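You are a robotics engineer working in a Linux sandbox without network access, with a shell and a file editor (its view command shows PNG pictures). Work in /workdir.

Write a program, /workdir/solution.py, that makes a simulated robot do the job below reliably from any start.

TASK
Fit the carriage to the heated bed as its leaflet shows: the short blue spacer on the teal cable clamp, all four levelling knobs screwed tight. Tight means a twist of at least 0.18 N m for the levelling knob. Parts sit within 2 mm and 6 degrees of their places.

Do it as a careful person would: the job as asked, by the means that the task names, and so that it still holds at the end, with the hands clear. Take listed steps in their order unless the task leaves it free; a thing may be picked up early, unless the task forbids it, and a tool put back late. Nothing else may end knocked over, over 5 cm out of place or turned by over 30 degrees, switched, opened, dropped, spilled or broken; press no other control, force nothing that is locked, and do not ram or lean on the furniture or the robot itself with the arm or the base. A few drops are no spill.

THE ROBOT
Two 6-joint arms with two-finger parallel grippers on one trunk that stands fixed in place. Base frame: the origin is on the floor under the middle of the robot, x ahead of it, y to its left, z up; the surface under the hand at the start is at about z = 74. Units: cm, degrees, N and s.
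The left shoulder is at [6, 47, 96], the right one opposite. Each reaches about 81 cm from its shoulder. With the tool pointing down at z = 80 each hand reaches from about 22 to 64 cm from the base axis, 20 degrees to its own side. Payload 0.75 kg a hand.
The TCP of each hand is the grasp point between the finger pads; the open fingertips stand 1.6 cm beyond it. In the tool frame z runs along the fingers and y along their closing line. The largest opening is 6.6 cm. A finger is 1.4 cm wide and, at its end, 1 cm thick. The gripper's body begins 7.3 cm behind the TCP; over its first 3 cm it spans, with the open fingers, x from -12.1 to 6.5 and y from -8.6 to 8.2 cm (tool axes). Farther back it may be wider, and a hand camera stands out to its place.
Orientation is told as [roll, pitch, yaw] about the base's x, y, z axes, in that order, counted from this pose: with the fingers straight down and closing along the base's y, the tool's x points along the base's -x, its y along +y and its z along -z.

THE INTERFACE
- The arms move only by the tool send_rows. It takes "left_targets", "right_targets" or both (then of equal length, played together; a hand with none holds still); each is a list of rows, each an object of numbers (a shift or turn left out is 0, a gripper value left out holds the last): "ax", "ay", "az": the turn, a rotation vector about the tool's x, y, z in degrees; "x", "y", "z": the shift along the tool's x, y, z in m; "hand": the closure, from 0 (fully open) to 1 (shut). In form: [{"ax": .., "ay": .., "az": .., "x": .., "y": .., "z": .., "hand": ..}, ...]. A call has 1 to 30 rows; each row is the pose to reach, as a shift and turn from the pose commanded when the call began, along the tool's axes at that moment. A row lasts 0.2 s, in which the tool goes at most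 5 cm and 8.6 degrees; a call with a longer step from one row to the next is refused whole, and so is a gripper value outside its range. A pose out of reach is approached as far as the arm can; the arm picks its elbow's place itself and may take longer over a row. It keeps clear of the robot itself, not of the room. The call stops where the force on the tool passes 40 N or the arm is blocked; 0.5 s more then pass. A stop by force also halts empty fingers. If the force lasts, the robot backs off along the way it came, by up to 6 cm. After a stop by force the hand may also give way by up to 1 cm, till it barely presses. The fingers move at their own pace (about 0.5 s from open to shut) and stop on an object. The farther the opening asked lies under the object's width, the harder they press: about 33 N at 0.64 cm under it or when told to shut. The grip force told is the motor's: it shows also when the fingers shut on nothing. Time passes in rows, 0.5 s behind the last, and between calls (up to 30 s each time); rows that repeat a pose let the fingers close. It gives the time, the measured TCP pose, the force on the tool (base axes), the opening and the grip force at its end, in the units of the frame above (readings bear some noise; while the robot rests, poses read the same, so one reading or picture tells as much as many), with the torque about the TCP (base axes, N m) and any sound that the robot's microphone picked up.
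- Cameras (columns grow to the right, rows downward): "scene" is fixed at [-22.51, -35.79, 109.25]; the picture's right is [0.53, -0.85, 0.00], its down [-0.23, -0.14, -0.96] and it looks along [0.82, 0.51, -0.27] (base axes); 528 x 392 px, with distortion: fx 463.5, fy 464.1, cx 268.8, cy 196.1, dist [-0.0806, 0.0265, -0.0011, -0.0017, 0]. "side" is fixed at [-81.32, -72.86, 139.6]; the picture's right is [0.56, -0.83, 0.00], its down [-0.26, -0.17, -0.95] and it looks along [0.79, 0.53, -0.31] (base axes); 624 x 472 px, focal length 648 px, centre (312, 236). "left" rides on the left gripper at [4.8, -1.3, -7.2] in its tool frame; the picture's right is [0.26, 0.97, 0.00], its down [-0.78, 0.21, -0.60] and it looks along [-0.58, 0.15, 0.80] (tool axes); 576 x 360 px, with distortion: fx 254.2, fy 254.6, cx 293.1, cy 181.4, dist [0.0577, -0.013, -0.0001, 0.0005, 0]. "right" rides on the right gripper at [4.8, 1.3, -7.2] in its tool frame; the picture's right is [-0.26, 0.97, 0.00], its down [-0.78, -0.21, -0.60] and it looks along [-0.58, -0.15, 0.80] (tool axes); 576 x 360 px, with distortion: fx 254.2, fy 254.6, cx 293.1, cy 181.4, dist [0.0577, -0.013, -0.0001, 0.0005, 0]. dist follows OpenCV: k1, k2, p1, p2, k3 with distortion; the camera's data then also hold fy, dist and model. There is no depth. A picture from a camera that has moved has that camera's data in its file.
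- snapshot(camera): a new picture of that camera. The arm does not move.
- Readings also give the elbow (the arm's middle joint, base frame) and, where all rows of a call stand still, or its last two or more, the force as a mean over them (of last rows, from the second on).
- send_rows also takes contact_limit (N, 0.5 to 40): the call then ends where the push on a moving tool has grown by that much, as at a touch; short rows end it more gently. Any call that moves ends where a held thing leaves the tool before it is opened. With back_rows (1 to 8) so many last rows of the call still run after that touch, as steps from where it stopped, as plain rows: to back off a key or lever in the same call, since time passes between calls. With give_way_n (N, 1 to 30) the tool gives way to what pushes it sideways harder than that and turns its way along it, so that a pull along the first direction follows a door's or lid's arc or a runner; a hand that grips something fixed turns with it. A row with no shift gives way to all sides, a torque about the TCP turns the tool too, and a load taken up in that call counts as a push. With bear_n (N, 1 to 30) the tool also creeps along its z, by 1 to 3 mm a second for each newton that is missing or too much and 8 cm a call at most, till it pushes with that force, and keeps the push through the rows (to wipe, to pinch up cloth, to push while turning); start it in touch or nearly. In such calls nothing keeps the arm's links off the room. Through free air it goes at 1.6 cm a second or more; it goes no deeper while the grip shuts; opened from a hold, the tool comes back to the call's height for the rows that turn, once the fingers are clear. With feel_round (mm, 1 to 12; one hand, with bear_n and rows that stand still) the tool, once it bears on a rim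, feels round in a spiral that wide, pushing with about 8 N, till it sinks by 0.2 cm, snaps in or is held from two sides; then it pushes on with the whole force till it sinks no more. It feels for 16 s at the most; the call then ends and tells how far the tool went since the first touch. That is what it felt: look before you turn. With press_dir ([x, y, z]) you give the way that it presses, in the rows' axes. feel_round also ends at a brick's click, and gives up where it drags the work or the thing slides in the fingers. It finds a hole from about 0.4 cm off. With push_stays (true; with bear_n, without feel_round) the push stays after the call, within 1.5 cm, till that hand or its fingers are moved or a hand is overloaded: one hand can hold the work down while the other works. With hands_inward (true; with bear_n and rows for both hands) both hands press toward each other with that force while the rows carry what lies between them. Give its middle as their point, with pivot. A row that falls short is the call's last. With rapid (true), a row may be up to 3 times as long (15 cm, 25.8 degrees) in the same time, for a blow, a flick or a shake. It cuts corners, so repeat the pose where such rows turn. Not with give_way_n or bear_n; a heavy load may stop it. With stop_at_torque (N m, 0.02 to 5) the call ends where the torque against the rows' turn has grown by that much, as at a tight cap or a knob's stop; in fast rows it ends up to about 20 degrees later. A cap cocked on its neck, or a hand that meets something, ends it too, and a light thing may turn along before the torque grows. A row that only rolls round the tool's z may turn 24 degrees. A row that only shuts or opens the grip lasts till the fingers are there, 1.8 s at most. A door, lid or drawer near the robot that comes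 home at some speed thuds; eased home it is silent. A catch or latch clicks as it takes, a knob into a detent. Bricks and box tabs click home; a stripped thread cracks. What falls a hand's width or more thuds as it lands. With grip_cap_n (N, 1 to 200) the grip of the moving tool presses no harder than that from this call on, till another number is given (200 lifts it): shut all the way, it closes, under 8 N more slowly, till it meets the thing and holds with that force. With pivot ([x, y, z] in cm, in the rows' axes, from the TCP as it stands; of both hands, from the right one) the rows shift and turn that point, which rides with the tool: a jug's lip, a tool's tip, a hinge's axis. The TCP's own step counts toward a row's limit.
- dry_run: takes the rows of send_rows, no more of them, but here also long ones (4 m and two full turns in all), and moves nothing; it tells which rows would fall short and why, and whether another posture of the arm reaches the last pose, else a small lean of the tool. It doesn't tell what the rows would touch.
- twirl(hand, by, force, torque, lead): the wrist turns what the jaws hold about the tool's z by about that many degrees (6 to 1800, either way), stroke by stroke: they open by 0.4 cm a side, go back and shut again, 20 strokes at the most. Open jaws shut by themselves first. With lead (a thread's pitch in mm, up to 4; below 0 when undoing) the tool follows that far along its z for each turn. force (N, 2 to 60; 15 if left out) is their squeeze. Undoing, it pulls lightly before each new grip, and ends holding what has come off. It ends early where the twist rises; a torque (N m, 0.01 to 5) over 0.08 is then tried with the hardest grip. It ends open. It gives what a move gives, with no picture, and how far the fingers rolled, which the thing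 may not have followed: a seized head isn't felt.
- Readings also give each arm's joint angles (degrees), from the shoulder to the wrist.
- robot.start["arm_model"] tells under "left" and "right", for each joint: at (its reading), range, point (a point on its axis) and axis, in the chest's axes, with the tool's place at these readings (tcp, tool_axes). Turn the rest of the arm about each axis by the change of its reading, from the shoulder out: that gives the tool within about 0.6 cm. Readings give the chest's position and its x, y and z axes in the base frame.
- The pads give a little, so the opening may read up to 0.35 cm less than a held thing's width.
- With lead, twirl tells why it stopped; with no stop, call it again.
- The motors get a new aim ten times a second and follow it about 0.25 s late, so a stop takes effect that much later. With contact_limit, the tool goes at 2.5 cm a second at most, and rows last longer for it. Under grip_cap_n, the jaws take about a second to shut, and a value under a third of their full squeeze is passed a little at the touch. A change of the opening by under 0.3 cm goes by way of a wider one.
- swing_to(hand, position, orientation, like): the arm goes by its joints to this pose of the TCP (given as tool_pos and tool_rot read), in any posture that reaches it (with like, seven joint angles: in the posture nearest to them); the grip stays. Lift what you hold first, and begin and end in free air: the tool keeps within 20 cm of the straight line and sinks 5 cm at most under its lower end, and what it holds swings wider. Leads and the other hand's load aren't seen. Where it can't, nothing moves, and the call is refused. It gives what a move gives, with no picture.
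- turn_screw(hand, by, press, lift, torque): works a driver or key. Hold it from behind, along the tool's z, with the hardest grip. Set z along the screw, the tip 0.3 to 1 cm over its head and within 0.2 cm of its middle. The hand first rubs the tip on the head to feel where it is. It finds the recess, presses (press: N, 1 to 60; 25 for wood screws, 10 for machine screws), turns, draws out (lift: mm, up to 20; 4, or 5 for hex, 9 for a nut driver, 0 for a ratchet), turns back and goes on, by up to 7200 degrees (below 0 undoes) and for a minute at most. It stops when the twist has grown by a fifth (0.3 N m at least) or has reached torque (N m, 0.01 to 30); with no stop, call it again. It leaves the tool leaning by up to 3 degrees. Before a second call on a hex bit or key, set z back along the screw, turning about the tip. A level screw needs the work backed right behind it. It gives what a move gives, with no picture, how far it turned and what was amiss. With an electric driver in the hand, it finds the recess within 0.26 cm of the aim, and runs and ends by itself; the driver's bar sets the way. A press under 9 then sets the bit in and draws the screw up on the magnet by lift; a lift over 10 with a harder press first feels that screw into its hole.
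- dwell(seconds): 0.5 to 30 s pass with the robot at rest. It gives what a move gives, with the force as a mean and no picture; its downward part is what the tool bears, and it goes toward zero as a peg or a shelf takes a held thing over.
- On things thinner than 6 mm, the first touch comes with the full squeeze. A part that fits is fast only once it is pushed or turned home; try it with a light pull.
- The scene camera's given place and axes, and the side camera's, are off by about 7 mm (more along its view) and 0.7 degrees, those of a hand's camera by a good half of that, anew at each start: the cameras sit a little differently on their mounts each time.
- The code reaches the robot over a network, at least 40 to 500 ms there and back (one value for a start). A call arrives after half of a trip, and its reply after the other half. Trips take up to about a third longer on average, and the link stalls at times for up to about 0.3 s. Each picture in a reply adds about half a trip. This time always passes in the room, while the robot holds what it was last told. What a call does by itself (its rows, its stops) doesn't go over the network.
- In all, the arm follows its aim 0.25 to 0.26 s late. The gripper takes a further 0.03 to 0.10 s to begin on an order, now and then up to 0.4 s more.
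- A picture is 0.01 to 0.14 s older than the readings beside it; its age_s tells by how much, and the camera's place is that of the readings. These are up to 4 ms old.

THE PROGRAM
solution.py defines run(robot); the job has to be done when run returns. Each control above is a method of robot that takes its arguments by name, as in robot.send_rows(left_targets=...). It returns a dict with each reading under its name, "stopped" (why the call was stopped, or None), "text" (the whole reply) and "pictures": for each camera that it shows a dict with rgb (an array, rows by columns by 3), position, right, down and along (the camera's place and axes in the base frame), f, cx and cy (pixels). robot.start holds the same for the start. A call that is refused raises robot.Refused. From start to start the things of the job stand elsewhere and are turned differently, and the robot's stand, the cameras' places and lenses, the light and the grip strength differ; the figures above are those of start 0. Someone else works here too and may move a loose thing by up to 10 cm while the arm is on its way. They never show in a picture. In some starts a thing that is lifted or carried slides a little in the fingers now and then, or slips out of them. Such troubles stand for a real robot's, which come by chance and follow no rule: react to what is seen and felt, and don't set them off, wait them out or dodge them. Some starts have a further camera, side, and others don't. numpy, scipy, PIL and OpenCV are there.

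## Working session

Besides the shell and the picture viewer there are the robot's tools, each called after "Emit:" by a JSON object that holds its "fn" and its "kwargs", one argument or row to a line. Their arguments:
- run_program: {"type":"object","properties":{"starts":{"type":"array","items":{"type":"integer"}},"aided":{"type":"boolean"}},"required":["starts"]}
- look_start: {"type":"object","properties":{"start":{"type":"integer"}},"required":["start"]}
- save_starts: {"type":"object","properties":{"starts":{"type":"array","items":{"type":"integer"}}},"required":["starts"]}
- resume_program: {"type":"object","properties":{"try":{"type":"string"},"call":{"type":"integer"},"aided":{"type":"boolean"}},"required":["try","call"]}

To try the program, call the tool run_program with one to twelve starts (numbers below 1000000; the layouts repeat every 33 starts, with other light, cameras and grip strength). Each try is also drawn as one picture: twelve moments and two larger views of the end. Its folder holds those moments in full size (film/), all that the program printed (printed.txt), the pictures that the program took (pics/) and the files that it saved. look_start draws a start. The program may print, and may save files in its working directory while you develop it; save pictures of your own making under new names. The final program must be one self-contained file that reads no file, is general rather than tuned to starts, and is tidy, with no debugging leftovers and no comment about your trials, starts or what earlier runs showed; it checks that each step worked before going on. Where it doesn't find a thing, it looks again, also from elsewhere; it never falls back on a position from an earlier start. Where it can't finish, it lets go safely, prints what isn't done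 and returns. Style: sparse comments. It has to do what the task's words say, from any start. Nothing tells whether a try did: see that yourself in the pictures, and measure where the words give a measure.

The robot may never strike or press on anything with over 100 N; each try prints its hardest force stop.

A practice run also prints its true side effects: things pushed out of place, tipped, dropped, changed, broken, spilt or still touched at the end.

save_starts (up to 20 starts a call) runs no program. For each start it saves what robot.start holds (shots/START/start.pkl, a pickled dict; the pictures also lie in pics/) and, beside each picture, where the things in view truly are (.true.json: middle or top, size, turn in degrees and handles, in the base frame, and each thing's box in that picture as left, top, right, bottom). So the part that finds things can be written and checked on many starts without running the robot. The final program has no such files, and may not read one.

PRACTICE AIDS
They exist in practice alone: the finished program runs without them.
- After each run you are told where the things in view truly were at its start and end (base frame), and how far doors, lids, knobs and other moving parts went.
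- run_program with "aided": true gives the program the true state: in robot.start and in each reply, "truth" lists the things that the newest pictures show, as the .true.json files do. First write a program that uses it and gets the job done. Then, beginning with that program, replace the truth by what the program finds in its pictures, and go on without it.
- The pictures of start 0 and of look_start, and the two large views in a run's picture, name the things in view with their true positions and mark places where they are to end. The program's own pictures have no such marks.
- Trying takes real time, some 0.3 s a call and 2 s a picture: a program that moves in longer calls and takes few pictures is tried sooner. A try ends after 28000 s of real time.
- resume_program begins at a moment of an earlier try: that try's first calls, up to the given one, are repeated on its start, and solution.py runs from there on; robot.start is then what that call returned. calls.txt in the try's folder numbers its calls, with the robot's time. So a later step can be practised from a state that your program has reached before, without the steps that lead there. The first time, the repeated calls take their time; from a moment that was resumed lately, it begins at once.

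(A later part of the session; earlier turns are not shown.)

```bash
cd /workdir && cat src/a_geom.py src/b_view.py src/c_models.py
```

```text
"""Fit the carriage to the heated bed: spacers, carriage, levelling knobs.

Lengths are in cm. Poses are 4x4 matrices; a twist is a shift followed by a
rotation vector in radians. The heated bed is the yardstick: each picture of it
refines both its place and the joint errors of the arm that took the picture.
"""
import copy

import cv2
import numpy as np
from scipy.spatial.transform import Rotation

DEG = np.pi / 180
UP = np.array([0.0, 0.0, 1.0])
TOOL_DOWN = np.diag([-1.0, 1.0, -1.0])


# ---------------------------------------------------------------- geometry

def norm(v):
    return np.linalg.norm(v, axis=-1)


def unit(v):
    v = np.asarray(v, float)
    return v / np.maximum(norm(v), 1e-9)[..., None]


def wrap(angle, period=360.0):
    return (angle + period / 2) % period - period / 2


def heading(v):
    return np.arctan2(v[1], v[0]) / DEG


def level(angle):
    return np.array([np.cos(angle * DEG), np.sin(angle * DEG), 0.0])


def turn(axis, degrees):
    return Rotation.from_rotvec(unit(axis) * degrees * DEG).as_matrix()


def swing(a, b):
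    """The smallest rotation that takes direction a to direction b."""
    return turn(np.cross(a, b), between(a, b))


def between(a, b):
    return np.arctan2(norm(np.cross(a, b)), np.dot(a, b)) / DEG


def pose(position=(0, 0, 0), rotation=None):
    T = np.eye(4)
    T[:3, 3] = position
    if rotation is not None:
        u, _, v = np.linalg.svd(rotation)
        T[:3, :3] = u @ v
    return T


def upright(position, yaw):
    """A tool pose with the fingers down; the hand's camera faces along `yaw`."""
    return pose(position, turn(UP, yaw) @ TOOL_DOWN)


def inverse(T):
    return np.linalg.inv(T)


def carry(T, points):
    return np.asarray(points, float) @ T[:3, :3].T + T[:3, 3]


def shifted(T, shift):
    return pose(shift) @ T


def from_twist(x):
    return pose(x[:3], Rotation.from_rotvec(x[3:]).as_matrix())


def to_twist(T):
    return np.r_[T[:3, 3], Rotation.from_matrix(T[:3, :3]).as_rotvec()]


def difference(goal, now):
    """Shift and turn from one pose to another, in base axes."""
    spin = Rotation.from_matrix(goal[:3, :3] @ now[:3, :3].T).as_rotvec()
    return np.r_[goal[:3, 3] - now[:3, 3], spin]


def spread(shift, degrees):
    """Covariance of a twist from its standard deviations."""
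    return np.diag(np.r_[np.ones(3) * shift, np.ones(3) * degrees * DEG] ** 2)


def ramp(x, low, high):
    return np.clip((x - low) / (high - low), 0, 1)


def grid(*axes):
    return np.stack(np.meshgrid(*axes, indexing="ij"), -1).reshape(-1, len(axes))


# ---------------------------------------------------------------- pictures

def sample(image, uv):
    flat = np.clip(uv.reshape(-1, 2), -1e4, 1e4).astype(np.float32)
    grid = np.r_[flat, np.zeros((512 - len(flat) % 512, 2), np.float32)].reshape(-1, 512, 2)
    out = cv2.remap(image, grid, None, cv2.INTER_LINEAR, borderMode=cv2.BORDER_REPLICATE)
    depth = image.shape[2:]
    return out.reshape((-1,) + depth)[:len(flat)].reshape(uv.shape[:-1] + depth)


def shares(rgb):
    return np.moveaxis(rgb / (rgb.sum(-1, keepdims=True) + 30), -1, 0)


class View:
    """One picture. Points are given in the camera's own frame."""

    def __init__(self, picture, gains=1.0):
        self.rgb = (picture["rgb"] * np.float32(gains)).astype(np.float32)
        self.focal = np.array([picture["f"], picture.get("fy", picture["f"])])
        self.centre = np.array([picture["cx"], picture["cy"]])
        self.dist = np.array(picture.get("dist", np.zeros(5)), float)
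        self.uncover()

    @property
    def smooth(self):
        return cv2.GaussianBlur(self.rgb, (0, 0), 0.9)

    def uncover(self):
        self.free = np.zeros(self.rgb.shape[:2], np.float32)
        self.free[3:-3, 3:-3] = 1

    def project(self, points):
        xy = np.clip(points[..., :2] / np.maximum(points[..., 2:], 0.1), -1.6, 1.6)
        x, y = xy[..., 0], xy[..., 1]
        k1, k2, p1, p2, k3 = self.dist
        r = x * x + y * y
        g = 1 + r * (k1 + r * (k2 + r * k3))
        u = x * g + 2 * p1 * x * y + p2 * (r + 2 * x * x)
        v = y * g + 2 * p2 * x * y + p1 * (r + 2 * y * y)
        return np.stack([u, v], -1) * self.focal + self.centre

    def rays(self, uv):
        flat = ((np.reshape(uv, (-1, 2)) - self.centre) / self.focal)[:, None]
        xy = cv2.undistortPoints(flat, np.eye(3), self.dist)[:, 0]
        return np.c_[xy, np.ones(len(xy))]

    def on_level(self, uv, height):
        """Base-frame points where the pixels' rays meet a level plane."""
        rays = self.rays(uv) @ self.camera[:3, :3].T
        eye = self.camera[:3, 3]
        return eye + rays * ((height - eye[2]) / np.minimum(rays[:, 2], -1e-3))[:, None]

    def pixels(self, points):
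        return self.project(carry(inverse(self.camera), points))

    def sees(self, uv):
        return sample(self.free, uv) > 0.99

    def hide(self, T, hulls):
        self.free = self.free.copy()
        for points in hulls:
            hull = cv2.convexHull(self.project(carry(T, points)).round().astype(np.int32))
            cv2.fillConvexPoly(self.free, hull, 0)
            cv2.polylines(self.free, [hull], True, 0, 6)


PATTERN_CELLS = grid(*[np.arange(-15, 15.1, 0.5)] * 2, [0])


def matches(view, layers, patterns, around, yaws):
    """The three level poses at which the patterns best match the picture's layers."""
    xs, ys = (c + np.arange(-36, 36, 0.5) for c in around[:2])
    uv = view.pixels(grid(xs, ys, [around[2]]))
    ground = (sample(np.float32(layers), uv) * view.sees(uv)[:, None]).reshape(len(xs), len(ys), -1)
    found = []
    for yaw in yaws:
        spin = cv2.getRotationMatrix2D((30, 30), yaw, 1)
        kernels = [cv2.warpAffine(np.float32(p).reshape(61, 61), spin, (61, 61)) for p in patterns]
        score = sum(cv2.filter2D(ground[..., k], -1, kernel, borderType=0) for k, kernel in enumerate(kernels))
        i, j = np.unravel_index(score.argmax(), score.shape)
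        found.append((score[i, j], pose((xs[i], ys[j], around[2]), turn(UP, yaw))))
    return [T for _, T in sorted(found, key=lambda f: -f[0])[:3]]


class Edges:
    """Sample points on a thing's edges: place, direction and the way out."""

    def __init__(self, points, along, out, test):
        self.points = np.asarray(points, float)
        self.along = np.broadcast_to(np.asarray(along, float), self.points.shape)
        self.out = np.broadcast_to(np.asarray(out, float), self.points.shape)
        self.test = test

    def only(self, keep):
        return Edges(self.points[keep], self.along[keep], self.out[keep], self.test)

    def drawn(self, view, T):
        uv = view.project(carry(T, self.points))
        tangent = unit(view.project(carry(T, self.points + 0.01 * self.along)) - uv)
        normal = tangent[:, ::-1] * [1, -1]
        out = view.project(carry(T, self.points + 0.01 * self.out)) - uv
        return uv, normal * np.where((out * normal).sum(1) < 0, -1, 1)[:, None]

    def measure(self, view, T, reach):
        """Points in view, the pixels found for them, their normals and which were found."""
        uv, normal = self.drawn(view, T)
        seen = view.sees(uv)
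        uv, normal = uv[seen], normal[seen]
        steps = np.arange(-reach - 3, reach + 3.01, 0.5)
        line = uv[:, None] + steps[:, None] * normal[:, None]
        across = (normal[:, ::-1] * [1, -1])[:, None]
        colour = sum(sample(view.rgb, line + s * across) for s in (-1, 0, 1)) / 3
        slope = norm(colour[:, 7:-5] - colour[:, 5:-7])
        score = slope * self.test(colour[:, 1:-11], colour[:, 11:-1])
        score[:, 1:-1] *= (slope[:, 1:-1] >= slope[:, 2:]) & (slope[:, 1:-1] >= slope[:, :-2])
        score *= np.exp(-0.7 * (steps[6:-6] / reach) ** 2)
        i, k = np.arange(len(uv)), score[:, 1:-1].argmax(1) + 1
        a, b, c = slope[i, k - 1], slope[i, k], slope[i, k + 1]
        offset = steps[k + 6] + 0.25 * np.clip((a - c) / np.minimum(a - 2 * b + c, -1e-6), -1, 1)
        found = uv + offset[:, None] * normal
        return self.points[seen], found, normal, (score[i, k] > 2.5) & view.sees(found)


def segment(a, b, out, test, step):
    a, b = np.array(a, float), np.array(b, float)
    count = max(2, int(norm(b - a) / step))
    share = (np.arange(count)[:, None] + 1) / (count + 1)
    return Edges(a + share * (b - a), unit(b - a), out, test)


def circle(centre, radius, test, count, inward=False):
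    a = (np.arange(count) + 0.5) * 2 * np.pi / count
    out = np.c_[np.cos(a), np.sin(a), 0 * a]
    return Edges(centre + radius * out, np.cross(UP, out), -out if inward else out, test)


def rectangle(x0, x1, y0, y1, z, test, step):
    corners = np.array([[x0, y0, z], [x1, y0, z], [x1, y1, z], [x0, y1, z]], float)
    return joined([segment(a, b, np.cross(unit(b - a), UP), test, step)
                   for a, b in zip(corners, np.roll(corners, -1, 0))])


def joined(edges):
    fields = [np.concatenate([getattr(e, f) for e in edges]) for f in ("points", "along", "out")]
    return Edges(*fields, edges[0].test)


def facing(edges, eye):
    return ((eye - edges.points) * edges.out).sum(1) > 0


def outline(edges, eye, depth):
    """Top edges of a slab, moved to its foot where the side shows."""
    drop = np.outer(facing(edges, eye) * depth, UP)
    return Edges(edges.points - drop, edges.along, edges.out, edges.test)


class Fit:
    """Pose of a thing in a view, fitted to the edges of its model.

    `frame` is the working frame's pose for the camera; `model(eye, reach)` lists the
    edges to be seen from `eye`; `doubt` is the covariance of the guess, as a twist in
    the thing's frame; `reaches` are the search ranges of the rounds, in pixels.
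    """

    def __init__(self, view, frame, model, guess, doubt, reaches, shift=(0, 0, 0)):
        prior = np.linalg.inv(doubt)
        self.twist = np.r_[shift, 0.0, 0.0, 0.0]
        for reach in reaches:
            T = frame @ guess @ from_twist(self.twist)
            marks = [edges.measure(view, T, reach) for edges in model(inverse(T)[:3, 3], reach)]
            points, found, normal, good = (np.concatenate(field) for field in zip(*marks))
            self.marks = points, found, normal, good  #D
            nudged = [frame @ guess @ from_twist(self.twist + d) for d in 1e-4 * np.eye(6)]
            now, *moved = [(view.project(carry(U, points)) * normal).sum(1) for U in [T] + nudged]
            slope, error = (np.array(moved) - now).T / 1e-4, (found * normal).sum(1) - now
            for _ in range(4):
                soft = 0.25 * reach
                weight = good / (1 + (error / soft) ** 2) / max(1.0, soft) ** 2
                total = prior + slope.T @ (slope * weight[:, None])
                step = np.linalg.solve(total, slope.T @ (weight * error) - prior @ self.twist)
                self.twist, error = self.twist + step, error - slope @ step
        self.pose = guess @ from_twist(self.twist)
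        self.doubt = np.linalg.inv(total)
        self.hits = int((good & (np.abs(error) < 1.0)).sum())
        self.strays, self.count = int(good.sum()) - self.hits, len(error)
        self.share, self.merit = self.hits / max(15, self.count), self.hits - self.strays
# ---------------------------------------------------------------- the fingers

TIP, TIP_X = 1.6, 0.39


def darker(inside, outside):
    return ramp(outside.sum(-1) - inside.sum(-1), 15, 60)


def finger_edges(gap):
    edges = []
    for side in (-1, 1):
        front, back = (np.array([TIP_X + x, side * gap / 2, TIP]) for x in (0.53, -0.53))
        edges += [segment(front, back, (0, -side, 0.3), darker, 0.17),
                  segment(front, front + (0.59, side * 1.34, -3), (1, 0, 1), darker, 0.25),
                  segment(back, back + (-0.8, side * 0.15, -3), (-1, -side, 0), darker, 0.25)]
    return joined(edges)


def finger_hulls(gap):
    point = [(x, 0, TIP) for x in (-0.14, 0.92)] + [(x, y, -3.9) for x in (-1.7, 2.0) for y in (0, 2.5)]
    root = [(x, y, z) for x, z in ((2.45, -3.4), (-2.2, -3.4), (2.9, -6.0), (-2.2, -7.0)) for y in (0.0, 2.6)]
    return [(np.array(part) + (0, gap / 2, 0)) * (1, side, 1) for part in (point, root) for side in (-1, 1)]


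def nominal_mount(sign):
    axes = [[0.256 * sign, 0.9665, 0], [-0.776, 0.2055 * sign, -0.5965], [-0.5765, 0.153 * sign, 0.8025]]
    return pose((4.8, -1.3 * sign, -7.2), np.transpose(axes))


# ---------------------------------------------------------------- the heated bed

PLATE_HALF = 9.01
SCREWS = np.array([[6, 7.2, 0], [6, -7.2, 0], [-6, -7.2, 0], [-6, 7.2, 0]])
SCREW_TOP, CLAMP_TOP, SPACER_TOP, DECK = 2.85, 0.6, 1.8, 2.2
TRACE_PITCH = 0.7231


def plate_test(inside, outside):
    (ri, gi, bi), (ro, go, bo) = shares(inside), shares(outside)
    plain = ramp(np.abs(ri - gi), 0.14, 0.1) * ramp(np.abs(ro - go), 0.1, 0.06)
    board = ramp(ro - bo, 0.04, 0.06) * ramp(outside.sum(-1) / (inside.sum(-1) + 30), 1.15, 1.4)
    return plain * np.maximum(ramp((ro - bo) - (ri - bi), 0.015, 0.045), board)


def patch_test(inside, outside):
    (ri, _, bi), (ro, _, bo) = shares(inside), shares(outside)
    return ramp((ri - bi) - (ro - bo), 0.04, 0.1) * ramp(ro - bo, 0.15, 0.08)


def clamp_test(inside, outside):
    (ri, gi, _), (ro, go, _) = shares(inside), shares(outside)
    return ramp(gi - ri, 0.04, 0.09) * np.maximum(ramp(go - ro, 0.1, 0.05), darker(outside, inside))


def plug_test(inside, outside):
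    (ri, gi, bi), (ro, go, bo) = shares(inside), shares(outside)
    yellow = ramp(gi - bi, 0.12, 0.2) * ramp(ri - gi, 0.16, 0.1) * ramp(ri - gi, -0.05, -0.02)
    return yellow * np.maximum(ramp(np.minimum(ro, go) - bo, 0.18, 0.12), darker(outside, inside))


class Traces(Edges):
    """The heater's bright tracks, measured by the phase of their pattern."""

    def measure(self, view, T, reach):
        phase = np.linspace(-2 * np.pi, 2 * np.pi, 24, endpoint=False) + np.pi / 12
        step = self.out[:, None] * (phase * TRACE_PITCH / (2 * np.pi))[:, None]
        line = view.project(carry(T, self.points[:, None] + step))
        seen = view.sees(line).all(1) & (norm(line[:, 0] - line[:, -1]) > 13)
        points, out = self.points[seen], self.out[seen]
        strip = points[:, None] + step[seen]
        grey = sum(sample(view.rgb, view.project(carry(T, strip + s * self.along[seen][:, None]))).mean(-1)
                   for s in (-0.2, -0.1, 0, 0.1, 0.2)) / 5
        basis = np.c_[np.cos(phase), np.sin(phase), phase ** 0, phase, phase ** 2]
        terms = grey @ np.linalg.pinv(basis).T
        size, rest = np.hypot(terms[:, 0], terms[:, 1]), (grey - terms @ basis.T).std(1)
        shift = np.arctan2(terms[:, 1], terms[:, 0]) * TRACE_PITCH / (2 * np.pi)
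        found = view.project(carry(T, points + out * shift[:, None]))
        normal = self.only(seen).drawn(view, T)[1]
        return points, found, normal, (size > 1.5) & (size > 1.8 * rest) & (size < 30)


def unhidden(edges, eye, covers):
    """Drops points whose line of sight passes through (height, test) covers."""
    keep = np.ones(len(edges.points), bool)
    for height, covered in covers:
        rise = (height - edges.points[:, 2:]) / np.maximum(eye[2] - edges.points[:, 2:], 0.1)
        keep &= ~(covered((edges.points + rise * (eye - edges.points))[:, :2]) & (rise[:, 0] > 0.01))
    return type(edges)(edges.points[keep], edges.along[keep], edges.out[keep], edges.test)


def box_cover(x0, x1, y0, y1):
    return lambda p: (p[:, 0] > x0) & (p[:, 0] < x1) & (p[:, 1] > y0) & (p[:, 1] < y1)


def disc_cover(centre, radius):
    return lambda p: norm(p - centre[:2]) < radius


def bed_model(covers=()):
    plate = rectangle(-PLATE_HALF, PLATE_HALF, -PLATE_HALF, PLATE_HALF, 0, plate_test, 0.35)
    blocks = [rectangle(-0.9, 0.9, -1.2, 1.2, 0.02, patch_test, 0.25),
              rectangle(4.8, 9.8, 6.01, 8.39, CLAMP_TOP, clamp_test, 0.25),
              rectangle(8.2, 9.75, 6.3, 8.1, 1.42, plug_test, 0.25)]
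    blocks[1] = blocks[1].only(blocks[1].points[:, 0] < 8)
    grid = np.array([[x, -7.62 + k * TRACE_PITCH, 0] for k in range(1, 21) for x in np.arange(-6.4, 7.3, 0.8)])
    grid = grid[(np.abs(grid[:, 0]) > 1.3) | (np.abs(grid[:, 1]) > 2.1)]
    traces = Traces(grid, (1, 0, 0), (0, 1, 0), None)
    clamp = [(z, box_cover(4.5, 10.1, 5.7, 8.7)) for z in (0.2, CLAMP_TOP)]
    covers = list(covers) + [(1.4, box_cover(8, 10, 6.1, 8.3))]

    def model(eye, reach):
        sharp = ((eye - plate.points) * plate.out).sum(1) < (0.25 if reach < 5 else 5) * eye[2]
        low = [outline(plate.only(sharp), eye, 0.1)] + [traces] * (reach < 3)
        return [unhidden(e, eye, covers + clamp) for e in low] + [unhidden(e, eye, covers) for e in blocks]

    return model


def bed_guesses(view, around):
    """Likely poses of the bed: a grey square with a teal clamp in one corner."""
    red, green, blue = shares(view.smooth)
    layers = np.dstack([ramp(red - blue, 0.075, 0.045) * 2 - 1, ramp(green - red, 0.04, 0.09)])
    x, y, _ = PATTERN_CELLS.T
    size = np.maximum(np.abs(x), np.abs(y))
    square = np.where(size < 9, np.where(size > 7.5, 1, 0.1), -1.0 * (size < 10.5))
    clamp = 12.0 * ((np.abs(x - 6.8) < 2.5) & (np.abs(y - 7.2) < 1.5))
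    return matches(view, layers, (square, clamp), around, range(-60, 61, 4))
```

```bash
cd /workdir && cat dev/main.py dev/note.py dev/build.py dev/s.sh dev/ed.py dev/fits.py; ls; ls runs 2>/dev/null | tail
```

```text
def run(robot):
    import os,json,traceback
    cfg=json.load(open('/workdir/dev/resume.json')) if robot.start['t']>0 else None
    robot=Log(robot,cfg['call'] if cfg else 0); job=Job(robot)
    try:
        if cfg: restore(job,'/workdir/runs/%s/cp_%04d.pkl'%(cfg['try'],cfg['call']))
        else: job.calibrate(); job.survey(LOOKOUTS)
        job.work(); note('DONE'); print('DONE')
    except Exception as e: note('FAILED',traceback.format_exc()); print('FAILED',repr(e))
    note('cpu',time.process_time())
import pickle, time, sys
np.set_printoptions(suppress=True,precision=2,linewidth=250)
LOG=None
class Log:
    def __init__(s,robot,n=0):
        global LOG; LOG=s
        s.r=robot; s.start=robot.start; s.Refused=robot.Refused; s.f=open('log.pkl','wb'); s.notes=open('notes.txt','w'); s.n=n; s.t=0; s.truth=[]; s.put('start',{},robot.start)
    def put(s,n,kw,r):
        s.t=r.get('t',s.t); s.last=r
        if r.get('truth'): s.truth=r['truth']
        pickle.dump((n,kw,r),s.f); s.f.flush()
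    def __getattr__(s,n):
        if n=="fits": raise AttributeError(n)
        def f(**kw):
            r=getattr(s.r,n)(**kw); s.n+=1; s.put(n,kw,r); return r
        return f
def fmt(x):
    if isinstance(x,float): return '%.2f'%x
    if isinstance(x,np.ndarray) and x.shape==(4,4): return '<%s z%s y%.0f>'%(x[:3,3].round(2),x[:3,2].round(2),heading(x[:3,0]))
    return str(x)
def note(*a):
    print('%4d %4.0f'%(LOG.n,LOG.t) if LOG else '',*map(fmt,a),flush=True,file=LOG.notes if LOG else sys.stdout)
def truth(name,near):
    ts=[t for t in (LOG.truth if LOG else []) if name in t['name'] and 'kit' not in t['name'] and 'leaflet' not in t['name']]
    if not ts: return ''
    t=min(ts,key=lambda t:norm(np.array(t['centre'])[:2]-near[:2]))
    return 'TRUE %s y%.0f t%.0f'%(t['centre'],t['yaw'],t['tilt'])
def felt(a):
    r=a.reply; s=a.side
    return 'F%s T%s gap%.2f %s'%(r[s+'_contact_force'],r[s+'_wrist_torque'],a.gap,[x for x in r['text'].split('\n') if not x.startswith(('left_','right_','chest','t:')) and 'allow a turn' not in x] and [x[:95] for x in r['text'].split('\n') if x.startswith(('the ','stopped','sound','heard')) or not x.startswith(('left','right','chest','t:'))] or '')
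def checkpoint(job,tag):
    if LOG is None: return
    robots=[a.robot for a in job.rig.arms]
    state=dict(arms=[{k:v for k,v in vars(a).items() if k not in('robot','reply')} for a in job.rig.arms],rig={k:getattr(job.rig,k) for k in('bed','doubt','prior')},
      job={k:v for k,v in vars(job).items() if k not in('rig','loose','fitted','held','working','origin','pending')},
      loose=[(t.kind.name,t.pose,vars(t).get('range')) for t in job.loose],fitted=[(t.kind.name,t.pose) for t in job.fitted],working=job.working and job.working.side)
    for a in state['arms']: a['chain']=vars(a['chain']); a['slack']=vars(a['slack'])
    pickle.dump(state,open('cp_%04d.pkl'%LOG.n,'wb')); note('CHECKPOINT',tag)
def restore(job,path):
    st=pickle.load(open(path,'rb')); kinds={k.name:k for k in(TALL,SHORT,KNOB,CARRIAGE)}
    for a,d in zip(job.rig.arms,st['arms']):
        vars(a.chain).update(d.pop('chain')); vars(a.slack).update(d.pop('slack')); vars(a).update(d)
    vars(job.rig).update(st['rig']); vars(job).update(st['job'])
    job.loose=[Thing(kinds[n],T) for n,T,r in st['loose']]
    for t,(n,T,r) in zip(job.loose,st['loose']): t.range=r
    job.fitted=[Thing(kinds[n],T) for n,T in st['fitted']]
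    for t in job.fitted: t.tight=True
    job.working=st['working'] and getattr(job.rig,st['working'])
    if any(t.kind is CARRIAGE for t in job.fitted): job.rig.model=ASSEMBLED
def spy(Fit):
    plain=Fit.__init__
    def init(s,view,frame,model,guess,doubt,reaches,*more):
        plain(s,view,frame,model,guess,doubt,reaches,*more)
        if LOG is None: return
        if not hasattr(LOG,'fits'): LOG.fits=open('fits.pkl','wb')
        f=sys._getframe(1); who=[]
        while f and len(who)<7: who.append(f.f_code.co_name); f=f.f_back
        import zlib
        pickle.dump(dict(n=LOG.n,who=who,name=getattr(getattr(model,'__self__',None),'name',getattr(model,'__qualname__','')),frame=frame,guess=guess,doubt=doubt,reaches=reaches,pose=s.pose,hits=s.hits,share=s.share,
           marks=[np.float32(m) for m in s.marks],mask=zlib.compress(np.packbits(view.free>0).tobytes()),gains=view.arm.gains,hand=view.arm.hand,camera=view.camera,gap=view.gap,side=view.arm.side),LOG.fits); LOG.fits.flush()
    Fit.__init__=init
spy(Fit)
import sys,glob,os,re
os.chdir('/workdir')
final='--final' in sys.argv
text=''.join(open(f).read() for f in sorted(glob.glob('src/*.py')))
open('dev/sol.py','w').write(text+'\n\n'+open('dev/note.py').read())
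if final:
    text=''.join(l for l in text.splitlines(True) if not l.rstrip().endswith('#D'))
else:
    for f in ['dev/note.py']+sys.argv[1:]:
        text+='\n\n'+open(f).read()
open('solution.py','w').write(text)
compile(text,'solution.py','exec'); print(len(text.split('\n')),'lines')
#!/bin/bash
# short view: s.sh RUN [from] [to]
bash /workdir/dev/n.sh $1 | awk -v a=${2:-0} -v b=${3:-99999} '$1+0>=a && $1+0<=b && $1 ~ /^[0-9]+$/' | grep -v " loose \| cal \|carriage? " | sed 's/ held \[\([^]]*\)\]/ h[\1]/; s/stopped in row [0-9]* ([a-z]* hand)://; s/; the commanded pose is[a-z ]*//g; s/ y-*[0-9]* t0//g' | cut -c1-${W:-200}
def sub(p,*pairs):
    p='/workdir/src/'+p; s=open(p).read()
    for a,b in zip(pairs[::2],pairs[1::2]):
        assert s.count(a)==1,(a,s.count(a)); s=s.replace(a,b)
    open(p,'w').write(s)
import sys,zlib,types; sys.path.insert(0,'/workdir/dev')
from sol import *
from ana import load
class Run:
    def __init__(s,name):
        s.name=name; L=load('/workdir/runs/'+name); s.F=[]
        f=open('/workdir/runs/%s/fits.pkl'%name,'rb')
        while 1:
            try: s.F.append(pickle.load(f))
            except EOFError: break
        first=int(open('/workdir/runs/%s/notes.txt'%name).read().split()[0]) if L[0][2]['t']>0 else 0
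        s.pics={i+first:r['pictures'][kw['camera']] for i,(n,kw,r) in enumerate(L) if n=='snapshot'}
        s.truth={i+first:r.get('truth') for i,(n,kw,r) in enumerate(L) if n=='snapshot'}
    def at(s,n,who=None): return [f for f in s.F if f['n']==n and (who is None or who in f['who'])]
    def view(s,f):
        v=View(s.pics[f['n']],f['gains']); v.free=np.float32(np.unpackbits(np.frombuffer(zlib.decompress(f['mask']),np.uint8)).reshape(360,576))
        v.camera=f['camera']; v.gap=f['gap']; v.arm=types.SimpleNamespace(hand=f['hand'],gains=f['gains'],side=f['side']); return v
def draw(v,T,marks,text='',scale=2,crop=None,gamma=0.75):
    im=np.uint8(255*(np.clip(v.rgb,0,255)/255)**gamma)[:,:,::-1]; im=cv2.resize(im,None,fx=scale,fy=scale,interpolation=cv2.INTER_CUBIC).copy()
    m=cv2.resize(np.uint8(v.free),None,fx=scale,fy=scale,interpolation=0); cv2.drawContours(im,cv2.findContours(m,cv2.RETR_LIST,1)[0],-1,(0,255,255),1)
    pts,found,normal,good=marks
    if len(pts):
      uv=v.project(carry(T,pts)); e=np.abs(((found-uv)*normal).sum(1))
      for u,g,x in zip(uv,good,e): cv2.circle(im,tuple(np.int32((u+.5)*scale)),2,(0,255,0) if g and x<1 else (255,0,255) if g else (255,80,0),-1)
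    if crop:
        x,y=np.int32(v.project(T[:3,3])*scale); r=crop*scale; im=cv2.copyMakeBorder(im,r,r,r,r,0)[y:y+2*r,x:x+2*r].copy()
    cv2.putText(im,text,(5,24),0,.8,(255,255,255),2); return im
def sheet(ims,cols,out,scale=1):
    ims=ims+[ims[0]*0]*(-len(ims)%cols); im=np.vstack([np.hstack(ims[i:i+cols]) for i in range(0,len(ims),cols)])
    cv2.imwrite('/workdir/tmp/'+out,cv2.resize(im,None,fx=scale,fy=scale,interpolation=cv2.INTER_AREA))
if __name__=='__main__':
    who=sys.argv[1]; ims=[]
    for a in sys.argv[2:]:
        name,ns=a.split(':'); R=Run(name)
        for n in map(int,ns.split(',')):
            fs=R.at(n,who); f=fs[0] if who=='refine' else max(fs,key=lambda f:f['share'])
            ims.append(draw(R.view(f),f['frame']@f['pose'],f['marks'],'%s %d %d %.2f'%(name[4:],n,f['hits'],f['share']),*((2,None) if who=='refine' else (4,60))))
    sheet(ims,*((2,'fits.png',.7) if who=='refine' else (3,'fits.png',1)))
dev
pics
runs
shots
solution.py
src
start0
tmp
017_start25
017_start7
018_start7
019_start7
020_start0
020_start1
020_start10
020_start2
020_start25
020_start7
```

```bash
cd /workdir && cat dev/n.sh; for s in 7 1 0 25 2 10; do echo == $s; grep -a "TROUBLE\|FAILED\|CHECKPOINT\|Trouble\|Refused" runs/020_start$s/notes.txt | cut -c1-130 | head -50; done
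```

```text
#!/bin/bash
# compact view of notes
f=/workdir/runs/$1/notes.txt; [ -f $f ] || f=/workdir/runs/$1/printed.txt
sed 's/\. / /g; s/\.\]/]/g; s/  */ /g; s/\[ /[/g; s/ \]/]/g; s/TRUE/T/g; s/, /,/g; s/\b0\.\([0-9]\)/.\1/g; s/tall spacer/tall/g; s/levelling knob/knob/g; s/,76.5\] y\(-*[0-9]*\) t0/]\1/' $f
== 7
  36   75 CHECKPOINT tall spacer
  65  138 CHECKPOINT tall spacer
  92  198 CHECKPOINT tall spacer
 115  268 TROUBLE the bed isn't to be seen
 115  268 FAILED Traceback (most recent call last):
    raise Trouble("the bed isn't to be seen")
<run_path>.Trouble: the bed isn't to be seen
    raise Trouble(f"a pose is out of the {self.side} arm's reach")
<run_path>.Trouble: a pose is out of the left arm's reach
== 1
  36   86 CHECKPOINT tall spacer
  41  100 TROUBLE the tall spacer is no longer there
  46  110 CHECKPOINT tall spacer
  96  234 CHECKPOINT tall spacer
 108  262 TROUBLE the tall spacer isn't in the hand
 116  279 CHECKPOINT tall spacer
 127  305 TROUBLE the tall spacer isn't in the hand
 135  322 CHECKPOINT tall spacer
 146  348 TROUBLE the tall spacer isn't in the hand
 154  365 CHECKPOINT tall spacer
 181  424 CHECKPOINT tall spacer
 226  531 CHECKPOINT short spacer
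 252  590 CHECKPOINT carriage
 286  676 CHECKPOINT levelling knob
 317  761 TROUBLE the bed isn't to be seen
 334  804 CHECKPOINT levelling knob
 415 1031 CHECKPOINT levelling knob
 481 1203 TROUBLE the levelling knob couldn't be brought over its place
 494 1230 CHECKPOINT levelling knob
 557 1401 TROUBLE a levelling knob isn't in its place
 562 1410 CHECKPOINT levelling knob
 575 1443 TROUBLE the left arm was stopped: stopped in row 14 (left hand): the arm was blocked; the commanded pose is now the meas
 585 1463 CHECKPOINT levelling knob
 601 1513 TROUBLE the right arm was stopped: stopped in row 15 (right hand): the held thing left the tool; the commanded pose is n
 613 1538 CHECKPOINT levelling knob
 627 1579 TROUBLE the right arm was stopped: stopped in row 13 (right hand): the held thing left the tool; the commanded pose is n
 641 1610 FAILED Traceback (most recent call last):
    raise Trouble(f"the {self.side} arm was stopped: {self.reply['stopped']}")
<run_path>.Trouble: the right arm was stopped: stopped in row 13 (right hand): the held thing left the tool; the commanded pose is
    raise Trouble("the heated bed wasn't found")
<run_path>.Trouble: the heated bed wasn't found
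== 0
  36   84 CHECKPOINT tall spacer
  59  139 CHECKPOINT tall spacer
  63  152 TROUBLE the tall spacer is no longer there
  68  162 CHECKPOINT tall spacer
  95  225 CHECKPOINT tall spacer
 127  293 CHECKPOINT short spacer
 136  321 TROUBLE the short spacer is no longer there
 142  335 CHECKPOINT short spacer
 166  387 CHECKPOINT carriage
 194  455 CHECKPOINT levelling knob
 253  622 CHECKPOINT levelling knob
 294  727 TROUBLE the knob left the fingers
 308  758 CHECKPOINT levelling knob
 343  851 TROUBLE the knob left the fingers
 357  882 CHECKPOINT levelling knob
 363  898 TROUBLE there is no way to take hold of a levelling knob
 368  907 CHECKPOINT levelling knob
 373  919 TROUBLE there is no way to take hold of a levelling knob
 378  928 CHECKPOINT levelling knob
 383  941 TROUBLE there is no way to take hold of a levelling knob
 388  950 CHECKPOINT levelling knob
 393  963 TROUBLE there is no way to take hold of a levelling knob
 393  963 FAILED Traceback (most recent call last):
    raise Trouble(f"there is no way to take hold of a {kind.name}")
<run_path>.Trouble: there is no way to take hold of a levelling knob
== 25
  36   80 CHECKPOINT tall spacer
  64  146 TROUBLE the bed isn't to be seen
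  81  186 CHECKPOINT tall spacer
 105  235 CHECKPOINT tall spacer
 110  246 TROUBLE the tall spacer is no longer there
 115  254 CHECKPOINT tall spacer
 144  312 CHECKPOINT tall spacer
 156  348 TROUBLE the tall spacer wasn't caught (0.00 cm)
 164  371 CHECKPOINT tall spacer
 169  383 TROUBLE what looked like a tall spacer isn't one
 174  392 CHECKPOINT tall spacer
 223  504 CHECKPOINT short spacer
 249  559 CHECKPOINT carriage
 278  617 CHECKPOINT levelling knob
 296  665 TROUBLE the bed isn't to be seen
 305  690 CHECKPOINT levelling knob
 360  830 CHECKPOINT levelling knob
 401  933 TROUBLE the levelling knob couldn't be brought over its place
 418  971 CHECKPOINT levelling knob
 477 1125 CHECKPOINT levelling knob
 653 1390 FAILED Traceback (most recent call last):
Refused: row 1 steps farther than a row can; nothing moved
== 2
  36   76 CHECKPOINT tall spacer
  65  156 CHECKPOINT tall spacer
  94  221 CHECKPOINT tall spacer
  99  233 TROUBLE the tall spacer is no longer there
 104  242 CHECKPOINT tall spacer
 197  468 CHECKPOINT short spacer
 245  573 CHECKPOINT carriage
 290  688 TROUBLE the bed isn't to be seen
 306  722 CHECKPOINT carriage
 311  733 TROUBLE there is no way to take hold of a carriage
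 316  743 CHECKPOINT carriage
 321  754 TROUBLE there is no way to take hold of a carriage
 326  763 CHECKPOINT carriage
 331  775 TROUBLE there is no way to take hold of a carriage
 336  784 CHECKPOINT carriage
 341  796 TROUBLE there is no way to take hold of a carriage
 346  805 CHECKPOINT carriage
 351  816 TROUBLE there is no way to take hold of a carriage
 351  816 FAILED Traceback (most recent call last):
    raise Trouble(f"there is no way to take hold of a {kind.name}")
<run_path>.Trouble: there is no way to take hold of a carriage
== 10
  36   76 CHECKPOINT tall spacer
  62  132 CHECKPOINT tall spacer
  86  199 TROUBLE the bed isn't to be seen
 103  240 CHECKPOINT tall spacer
 137  322 CHECKPOINT tall spacer
 176  421 TROUBLE the bed isn't to be seen
 194  462 CHECKPOINT tall spacer
 212  511 TROUBLE the bed isn't to be seen
 230  553 CHECKPOINT tall spacer
 247  597 TROUBLE the bed isn't to be seen
 265  638 CHECKPOINT tall spacer
 282  683 TROUBLE the bed isn't to be seen
 300  724 CHECKPOINT tall spacer
 317  769 TROUBLE the bed isn't to be seen
 335  810 CHECKPOINT tall spacer
 364  874 CHECKPOINT short spacer
 379  910 TROUBLE the bed isn't to be seen
 395  946 CHECKPOINT short spacer
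 410  984 TROUBLE the bed isn't to be seen
 426 1020 CHECKPOINT short spacer
 441 1058 TROUBLE the bed isn't to be seen
 457 1094 CHECKPOINT short spacer
 472 1133 TROUBLE the bed isn't to be seen
 488 1168 CHECKPOINT short spacer
 504 1211 TROUBLE the bed isn't to be seen
 520 1247 CHECKPOINT short spacer
 535 1286 TROUBLE the bed isn't to be seen
 535 1286 FAILED Traceback (most recent call last):
    raise Trouble("the bed isn't to be seen")
<run_path>.Trouble: the bed isn't to be seen
```

View /workdir/start0/pics/000_scene.png

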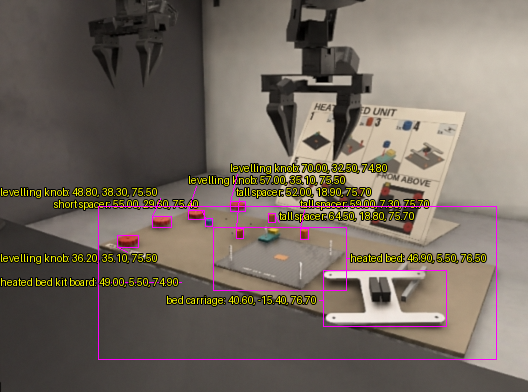

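```bash
cd /workdir && ls runs/020_start25 | grep -v cp_ ; W=210 bash dev/s.sh 020_start25 305 480 | cut -c1-210 | head -120
```

```text
calls.txt
film
film.png
fits.pkl
log.pkl
notes.txt
pics
printed.txt
solution.py
 305 690 CHECKPOINT knob
 310 702 inspect knob <[35.16 23.9 75.4] z[0 .01 1] y13> [1 1 1 1 1] T [35.3,23.6,75.5]
 310 702 plan knob 1.79 left <[-0 0 1.22] z[0 0 -1] y60>
 313 710 hover knob [-.04 -.01 -.03] 103 .99 lean -.00 left
 314 714 at [-.11 -.13 -.06] F[-.6,-.8,4.3] T[.17,.19,-.04] gap5.55 
 317 718 picked <[.11 0 1.28] z[0 -0 -1] y60> <[.09 -.01 1.21] z[.02 0 -1] y180> 66 .85 F[.1,.5,-5.8] T[-.21,-.17,.03] gap3.78 
 317 718 destination 1.80 <[-6 7.2 3.6] z[0 0 1] y70> 3
 322 730 offset [.07 .04 .51] .08 h[.15 -.02 1.12] .38 69 .88 bed 49 .88 F [1.6 -1.8 3.4] T [35.6,7.7,79.3] y-110 t3 T [42.0,.4]-90
 324 733 offset [0 -.03 -.14] .03 h[.19 -.01 1.09] .86 68 .88 bed 46 .92 F [-.9 4.4 13.7] T [35.5,7.7,78.7] T [41.9,.5]-90
 326 738 stroke 283.10 .03 [.03 .23 1.64] F[1.7,-2.3,-.1] T[-.28,.23,.03] gap3.76 T [35.7,7.8,78.7] T [42.0,.5]-91
 329 748 stroke 608.29 -.02 [.15 0 1.79] F[-1.9,1.9,-.3] T[-.29,-.05,-.02] gap3.76 T [35.6,7.7,78.6] T [42.0,.5]-90
 332 759 stroke 933.74 .00 [.2 -.07 1.82] F[4.2,-3.5,-.5] T[-.29,.25,.0] gap3.70 T [35.6,7.7,78.5] T [42.0,.5]-90
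 335 769 stroke 1259.16 .00 [.13 -.04 1.79] F[-2.2,4.6,-.2] T[-.54,.23,.0] gap3.69 T [35.6,7.6,78.5] T [42.0,.4]-90
 338 778 stroke 1584.38 .01 [.09 -.03 1.7] F[1.7,-.4,1.1] T[-.29,.18,.01] gap3.73 T [35.6,7.7,78.4] T [42.0,.5]-90
 341 794 stroke 1909.60 .07 [.16 -.05 1.65] F[-.4,.1,.9] T[-.24,.5,.07] gap3.79 T [35.6,7.6,78.3] T [42.0,.4]-90
 344 808 stroke 2234.63 .14 [.16 -.08 1.56] F[-2.5,2.4,3.7] T[-.3,.36,.14] gap3.79 T [35.7,7.6,78.2] T [42.1,.4]-90
 347 816 STOPPED F[-1.5,1.4,.2] T[-.09,-.38,-.19] gap3.72 [' the torque grew by the amount asked']
 347 816 stroke 2250.74 -.19 [.14 .03 1.56] F[-1.5,1.4,.2] T[-.09,-.38,-.19] gap3.72 [' the torque grew by the amount asked'] T [35.7,7.6,78.2] T [42.1,.4]-90
 350 819 firm .19 144.11 141.71 F[-1.2,.6,10.0] T[.38,.35,.19] gap3.70 T [35.7,7.6,78.2] T [42.1,.4]-90
 351 820 firm .32 139.69 136.71 F[-7.3,8.3,6.0] T[-.14,.33,.32] gap3.70 T [35.7,7.6,78.2] T [42.1,.3]-90
 352 821 firm .37 134.81 131.71 F[-5.3,5.9,7.1] T[.06,.61,.37] gap3.68 T [35.7,7.6,78.2] T [42.1,.3]-90
 353 822 firm .34 129.77 126.71 F[-4.6,3.4,6.6] T[.06,.41,.34] gap3.68 T [35.7,7.6,78.2] T [42.1,.3]-90
 354 823 firm .38 125.01 121.70 F[-1.2,-.6,6.5] T[.27,.56,.38] gap3.68 T [35.7,7.6,78.2] T [42.1,.3]-90
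 355 824 firm .39 120.05 116.70 F[-2.2,-1.0,7.9] T[.31,.48,.39] gap3.68 T [35.8,7.6,78.2] T [42.1,.3]-90
 356 826 firm .44 115.17 111.70 F[-8.2,7.3,5.1] T[.05,.18,.44] gap3.68 T [35.8,7.5,78.2] T [42.1,.3]-90
 360 830 confirm True knob [.03 -.02 .1] .83 101 .97 T [35.8,7.5,78.2] T [42.1,.3]-90
 360 830 CHECKPOINT knob
 365 842 inspect knob <[53.4 33.13 75.42] z[-0 .01 1] y-1> [.99 .98 .99 .99 .99] T [53.6,32.8,75.5]
 365 842 plan knob 3.44 left <[-0 -0 1.22] z[0 0 -1] y60>
 368 850 hover knob [-.03 .03 .06] 104 1.00 lean -.00 left
 369 855 at [-.27 -.54 .39] F[-1.6,.5,6.2] T[.05,.15,-.03] gap5.56 
 370 859 at [-.12 -.35 .38] F[-.1,.9,6.1] T[.02,.19,-.01] gap5.57 
 371 864 at [-.11 -.34 .37] F[-1.5,.7,3.2] T[.09,.22,-.06] gap5.58 
 374 868 picked <[.11 0 .85] z[-0 -.01 -1] y60> <[.09 -.03 .8] z[.01 0 -1] y180> 73 .94 F[1.0,.7,-4.8] T[-.06,-.31,.0] gap3.80 
 374 868 destination 3.47 <[6 7.2 3.6] z[0 0 1] y60> 0
 379 880 offset [-.04 -.05 .07] .06 h[.2 -.03 .74] 3.63 72 .92 bed 70 .99 F [-8 8.4 1.1] T [47.7,7.5,78.9] y126 t4 T [42.1,.3]-90
 381 884 offset [.18 -.02 .34] .18 h[.2 -.03 .74] 3.72 71 .91 bed 65 1.00 F [-3.7 4 2.5] T [48.0,7.6,79.1] y126 t5 T [42.1,.3]-90
 383 888 offset [.04 .13 .44] .13 h[.2 -.03 .74] 3.73 71 .91 bed 67 1.00 F [-3.7 2.8 2.2] T [47.8,7.7,79.2] y126 t5 T [42.1,.3]-90
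 385 890 offset [0 -.09 -.02] .09 h[.25 -.03 .7] 1.70 70 .90 bed 67 .97 F [3.8 -3 9.6] T [47.8,7.5,78.7] y126 t3 T [42.2,.4]-90
 387 909 reset [.01 -.09 .16 -.01 -.16 -.09] F[.5,.4,6.3] T[.2,.32,-.05] gap3.75 
 388 909 offset [.03 -.04 -.11] .05 h[.28 -.01 .49] .94 68 .93 bed 62 .95 F [.5 .4 6.3] T [47.8,8.0,78.7] T [42.2,.7]-90
 391 914 offset [-.03 -.03 -.09] .04 h[.35 -.01 .48] 1.43 62 .86 bed 61 1.00 F [-3.4 3 11.4] T [47.7,8.1,78.7] T [42.2,.8]-89
 393 918 sight first 6 .09
 393 918 offset [-.23 -.42 .13] .48 h[.35 -.01 .47] .95 65 .90 bed 70 1.00 F [5.8 -4.5 14.7] T [47.7,8.0,78.9] y132 t1 T [42.4,1.1]-89
 395 922 offset [-.02 -.04 -.08] .04 h[.38 -.01 .47] 1.36 64 .89 bed 62 1.00 F [8.6 -7.3 13.2] T [47.9,8.5,78.7] T [42.4,1.2]-89
 397 925 sight first 20 .30
 397 925 offset [-.4 -.95 -.19] 1.03 h[.37 -.01 .48] .77 66 .92 bed 70 .97 F [2.9 -.9 4.6] T [47.7,8.4,78.6] T [42.7,2.0]-89
 399 929 offset [-.25 -.11 .13] .27 h[.38 -.01 .48] .82 64 .89 bed 59 .91 F [-12.2 10.2 6.6] T [47.9,9.5,78.9] T [42.8,2.3]-88
 401 933 offset [-.03 -.04 0] .05 h[.38 -.02 .47] .94 65 .90 bed 61 .98 F [2 -1.2 3.3] T [48.2,9.6,78.7] y135 t1 T [42.8,2.3]-88
 401 933 TROUBLE the knob couldn't be brought over its place
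 411 956 confirm True knob [0 0 0] .00 0 .00 T [35.9,9.3,78.2] T [42.7,2.5]-87
 413 959 confirm True knob [0 0 0] .00 0 .00 T [35.9,9.3,78.2] T [42.7,2.5]-87
 415 964 confirm True knob [0 0 0] .00 0 .00 T [35.9,9.3,78.2] T [42.7,2.5]-87
 418 971 confirm True knob [0 0 0] .00 0 .00 T [35.9,9.3,78.2] T [42.7,2.5]-87
 418 971 CHECKPOINT knob
 424 987 inspect knob <[53.27 33.43 75.45] z[0 .01 1] y10> [.99 .99 .99 .99 1] T [53.5,33.2,75.5]
 424 987 plan knob 1.61 left <[0 -0 1.22] z[0 0 -1] y60>
 427 996 hover knob [.01 .02 .01] 103 .99 lean -.00 left
 428 1000 at [-.15 -.04 .14] F[-2.2,1.3,3.6] T[.13,.24,-.04] gap5.57 
 431 1004 picked <[.16 0 1.08] z[-0 -0 -1] y60> <[.11 -.01 1.12] z[.02 0 -1] y180> 70 .93 F[-.6,.2,-5.7] T[-.11,-.31,.07] gap3.67 
 431 1004 destination 1.64 <[6 7.2 3.6] z[0 0 1] y40> 0
 436 1016 offset [-.19 -.01 .28] .19 h[.16 -.01 1.06] .30 69 .92 bed 58 1.00 F [-.6 .4 3.2] T [47.7,9.9,79.1] T [42.7,2.5]-87
 438 1020 offset [-.03 -.15 .43] .15 h[.16 -.01 1.06] .25 70 .93 bed 59 1.00 F [1.7 -.7 2.6] T [47.9,9.8,79.2] y117 t1 T [42.7,2.5]-87
 440 1024 offset [-.01 .13 .33] .13 h[.16 -.01 1.06] .22 69 .92 bed 56 .98 F [3.4 -2.7 2.5] T [47.9,10.1,79.2] y117 t1 T [42.7,2.5]-87
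 442 1026 offset [-0 -.02 -.15] .02 h[.16 -.01 1.05] .65 70 .93 bed 56 .98 F [-5.2 5.1 6.8] T [47.9,10.0,78.7] T [42.7,2.5]-87
 444 1031 stroke 243.73 .04 [.24 .25 1.55] F[-1.7,3.1,-.6] T[-.24,.01,.04] gap3.71 T [48.2,10.2,78.6] T [42.9,2.8]-88
 447 1042 stroke 568.84 .02 [.34 .14 1.62] F[-2.6,4.6,-.7] T[-.45,-.22,.02] gap3.68 T [48.1,10.2,78.6] T [42.8,2.8]-88
 450 1052 stroke 894.20 .03 [.25 .08 1.71] F[-2.5,2.2,1.0] T[-.1,-.13,.03] gap3.75 T [47.9,10.1,78.5] T [42.6,2.7]-88
 453 1062 stroke 1219.63 .01 [.2 .12 1.54] F[.1,.3,-.4] T[-.36,-.15,.01] gap3.79 T [47.9,10.2,78.4] T [42.6,2.7]-88
 456 1072 stroke 1544.78 .07 [.19 .21 1.55] F[-6.6,6.2,.4] T[.1,-.07,.07] gap3.78 T [47.9,10.3,78.4] T [42.6,2.8]-88
 459 1088 stroke 1870.00 .07 [.32 .01 1.32] F[-5.7,5.8,.4] T[-.53,-.17,.07] gap3.71 T [48.0,10.1,78.3] T [42.7,2.7]-88
 462 1102 stroke 2195.19 .04 [.35 .01 1.38] F[-1.0,1.1,-.7] T[-.49,.11,.04] gap3.68 T [48.0,10.1,78.2] T [42.6,2.7]-88
 465 1112 STOPPED F[-6.0,5.3,-.2] T[-.19,-.33,-.14] gap3.71 [' the torque grew by the amount asked']
 465 1112 stroke 2242.98 -.14 [.07 -.08 1.6] F[-6.0,5.3,-.2] T[-.19,-.33,-.14] gap3.71 [' the torque grew by the amount asked'] T [48.0,10.1,78.2] T [42.6,2.7]-88
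 468 1115 firm .22 111.93 109.98 F[-1.8,.5,-3.0] T[.1,.15,.22] gap3.71 T [48.1,9.9,78.3] T [42.6,2.6]-89
 469 1116 firm .21 106.92 104.98 F[4.9,-6.0,-1.5] T[.38,.48,.21] gap3.71 T [48.1,9.9,78.3] T [42.6,2.6]-89
 470 1117 firm .23 101.98 99.98 F[-2.6,.8,-2.9] T[.3,.31,.23] gap3.71 T [48.1,9.8,78.3] T [42.6,2.5]-89
 471 1118 firm .26 97.19 94.98 F[2.6,-3.3,-1.3] T[.54,.5,.26] gap3.71 T [48.1,9.8,78.3] T [42.6,2.5]-89
 472 1119 firm .35 92.23 89.98 F[3.4,-3.9,-2.6] T[.45,.51,.35] gap3.71 T [48.1,9.6,78.3] T [42.5,2.4]-90
 473 1120 firm .44 87.43 84.98 F[-7.8,4.4,-5.8] T[-.22,-.22,.44] gap3.71 T [48.2,9.5,78.5] y10 t1 T [42.5,2.4,76.6] y-91 t1
 477 1125 confirm True knob [.08 -.13 .05] .58 101 .97 T [48.3,9.5,78.2] T [42.6,2.3]-91
 477 1125 CHECKPOINT knob
```

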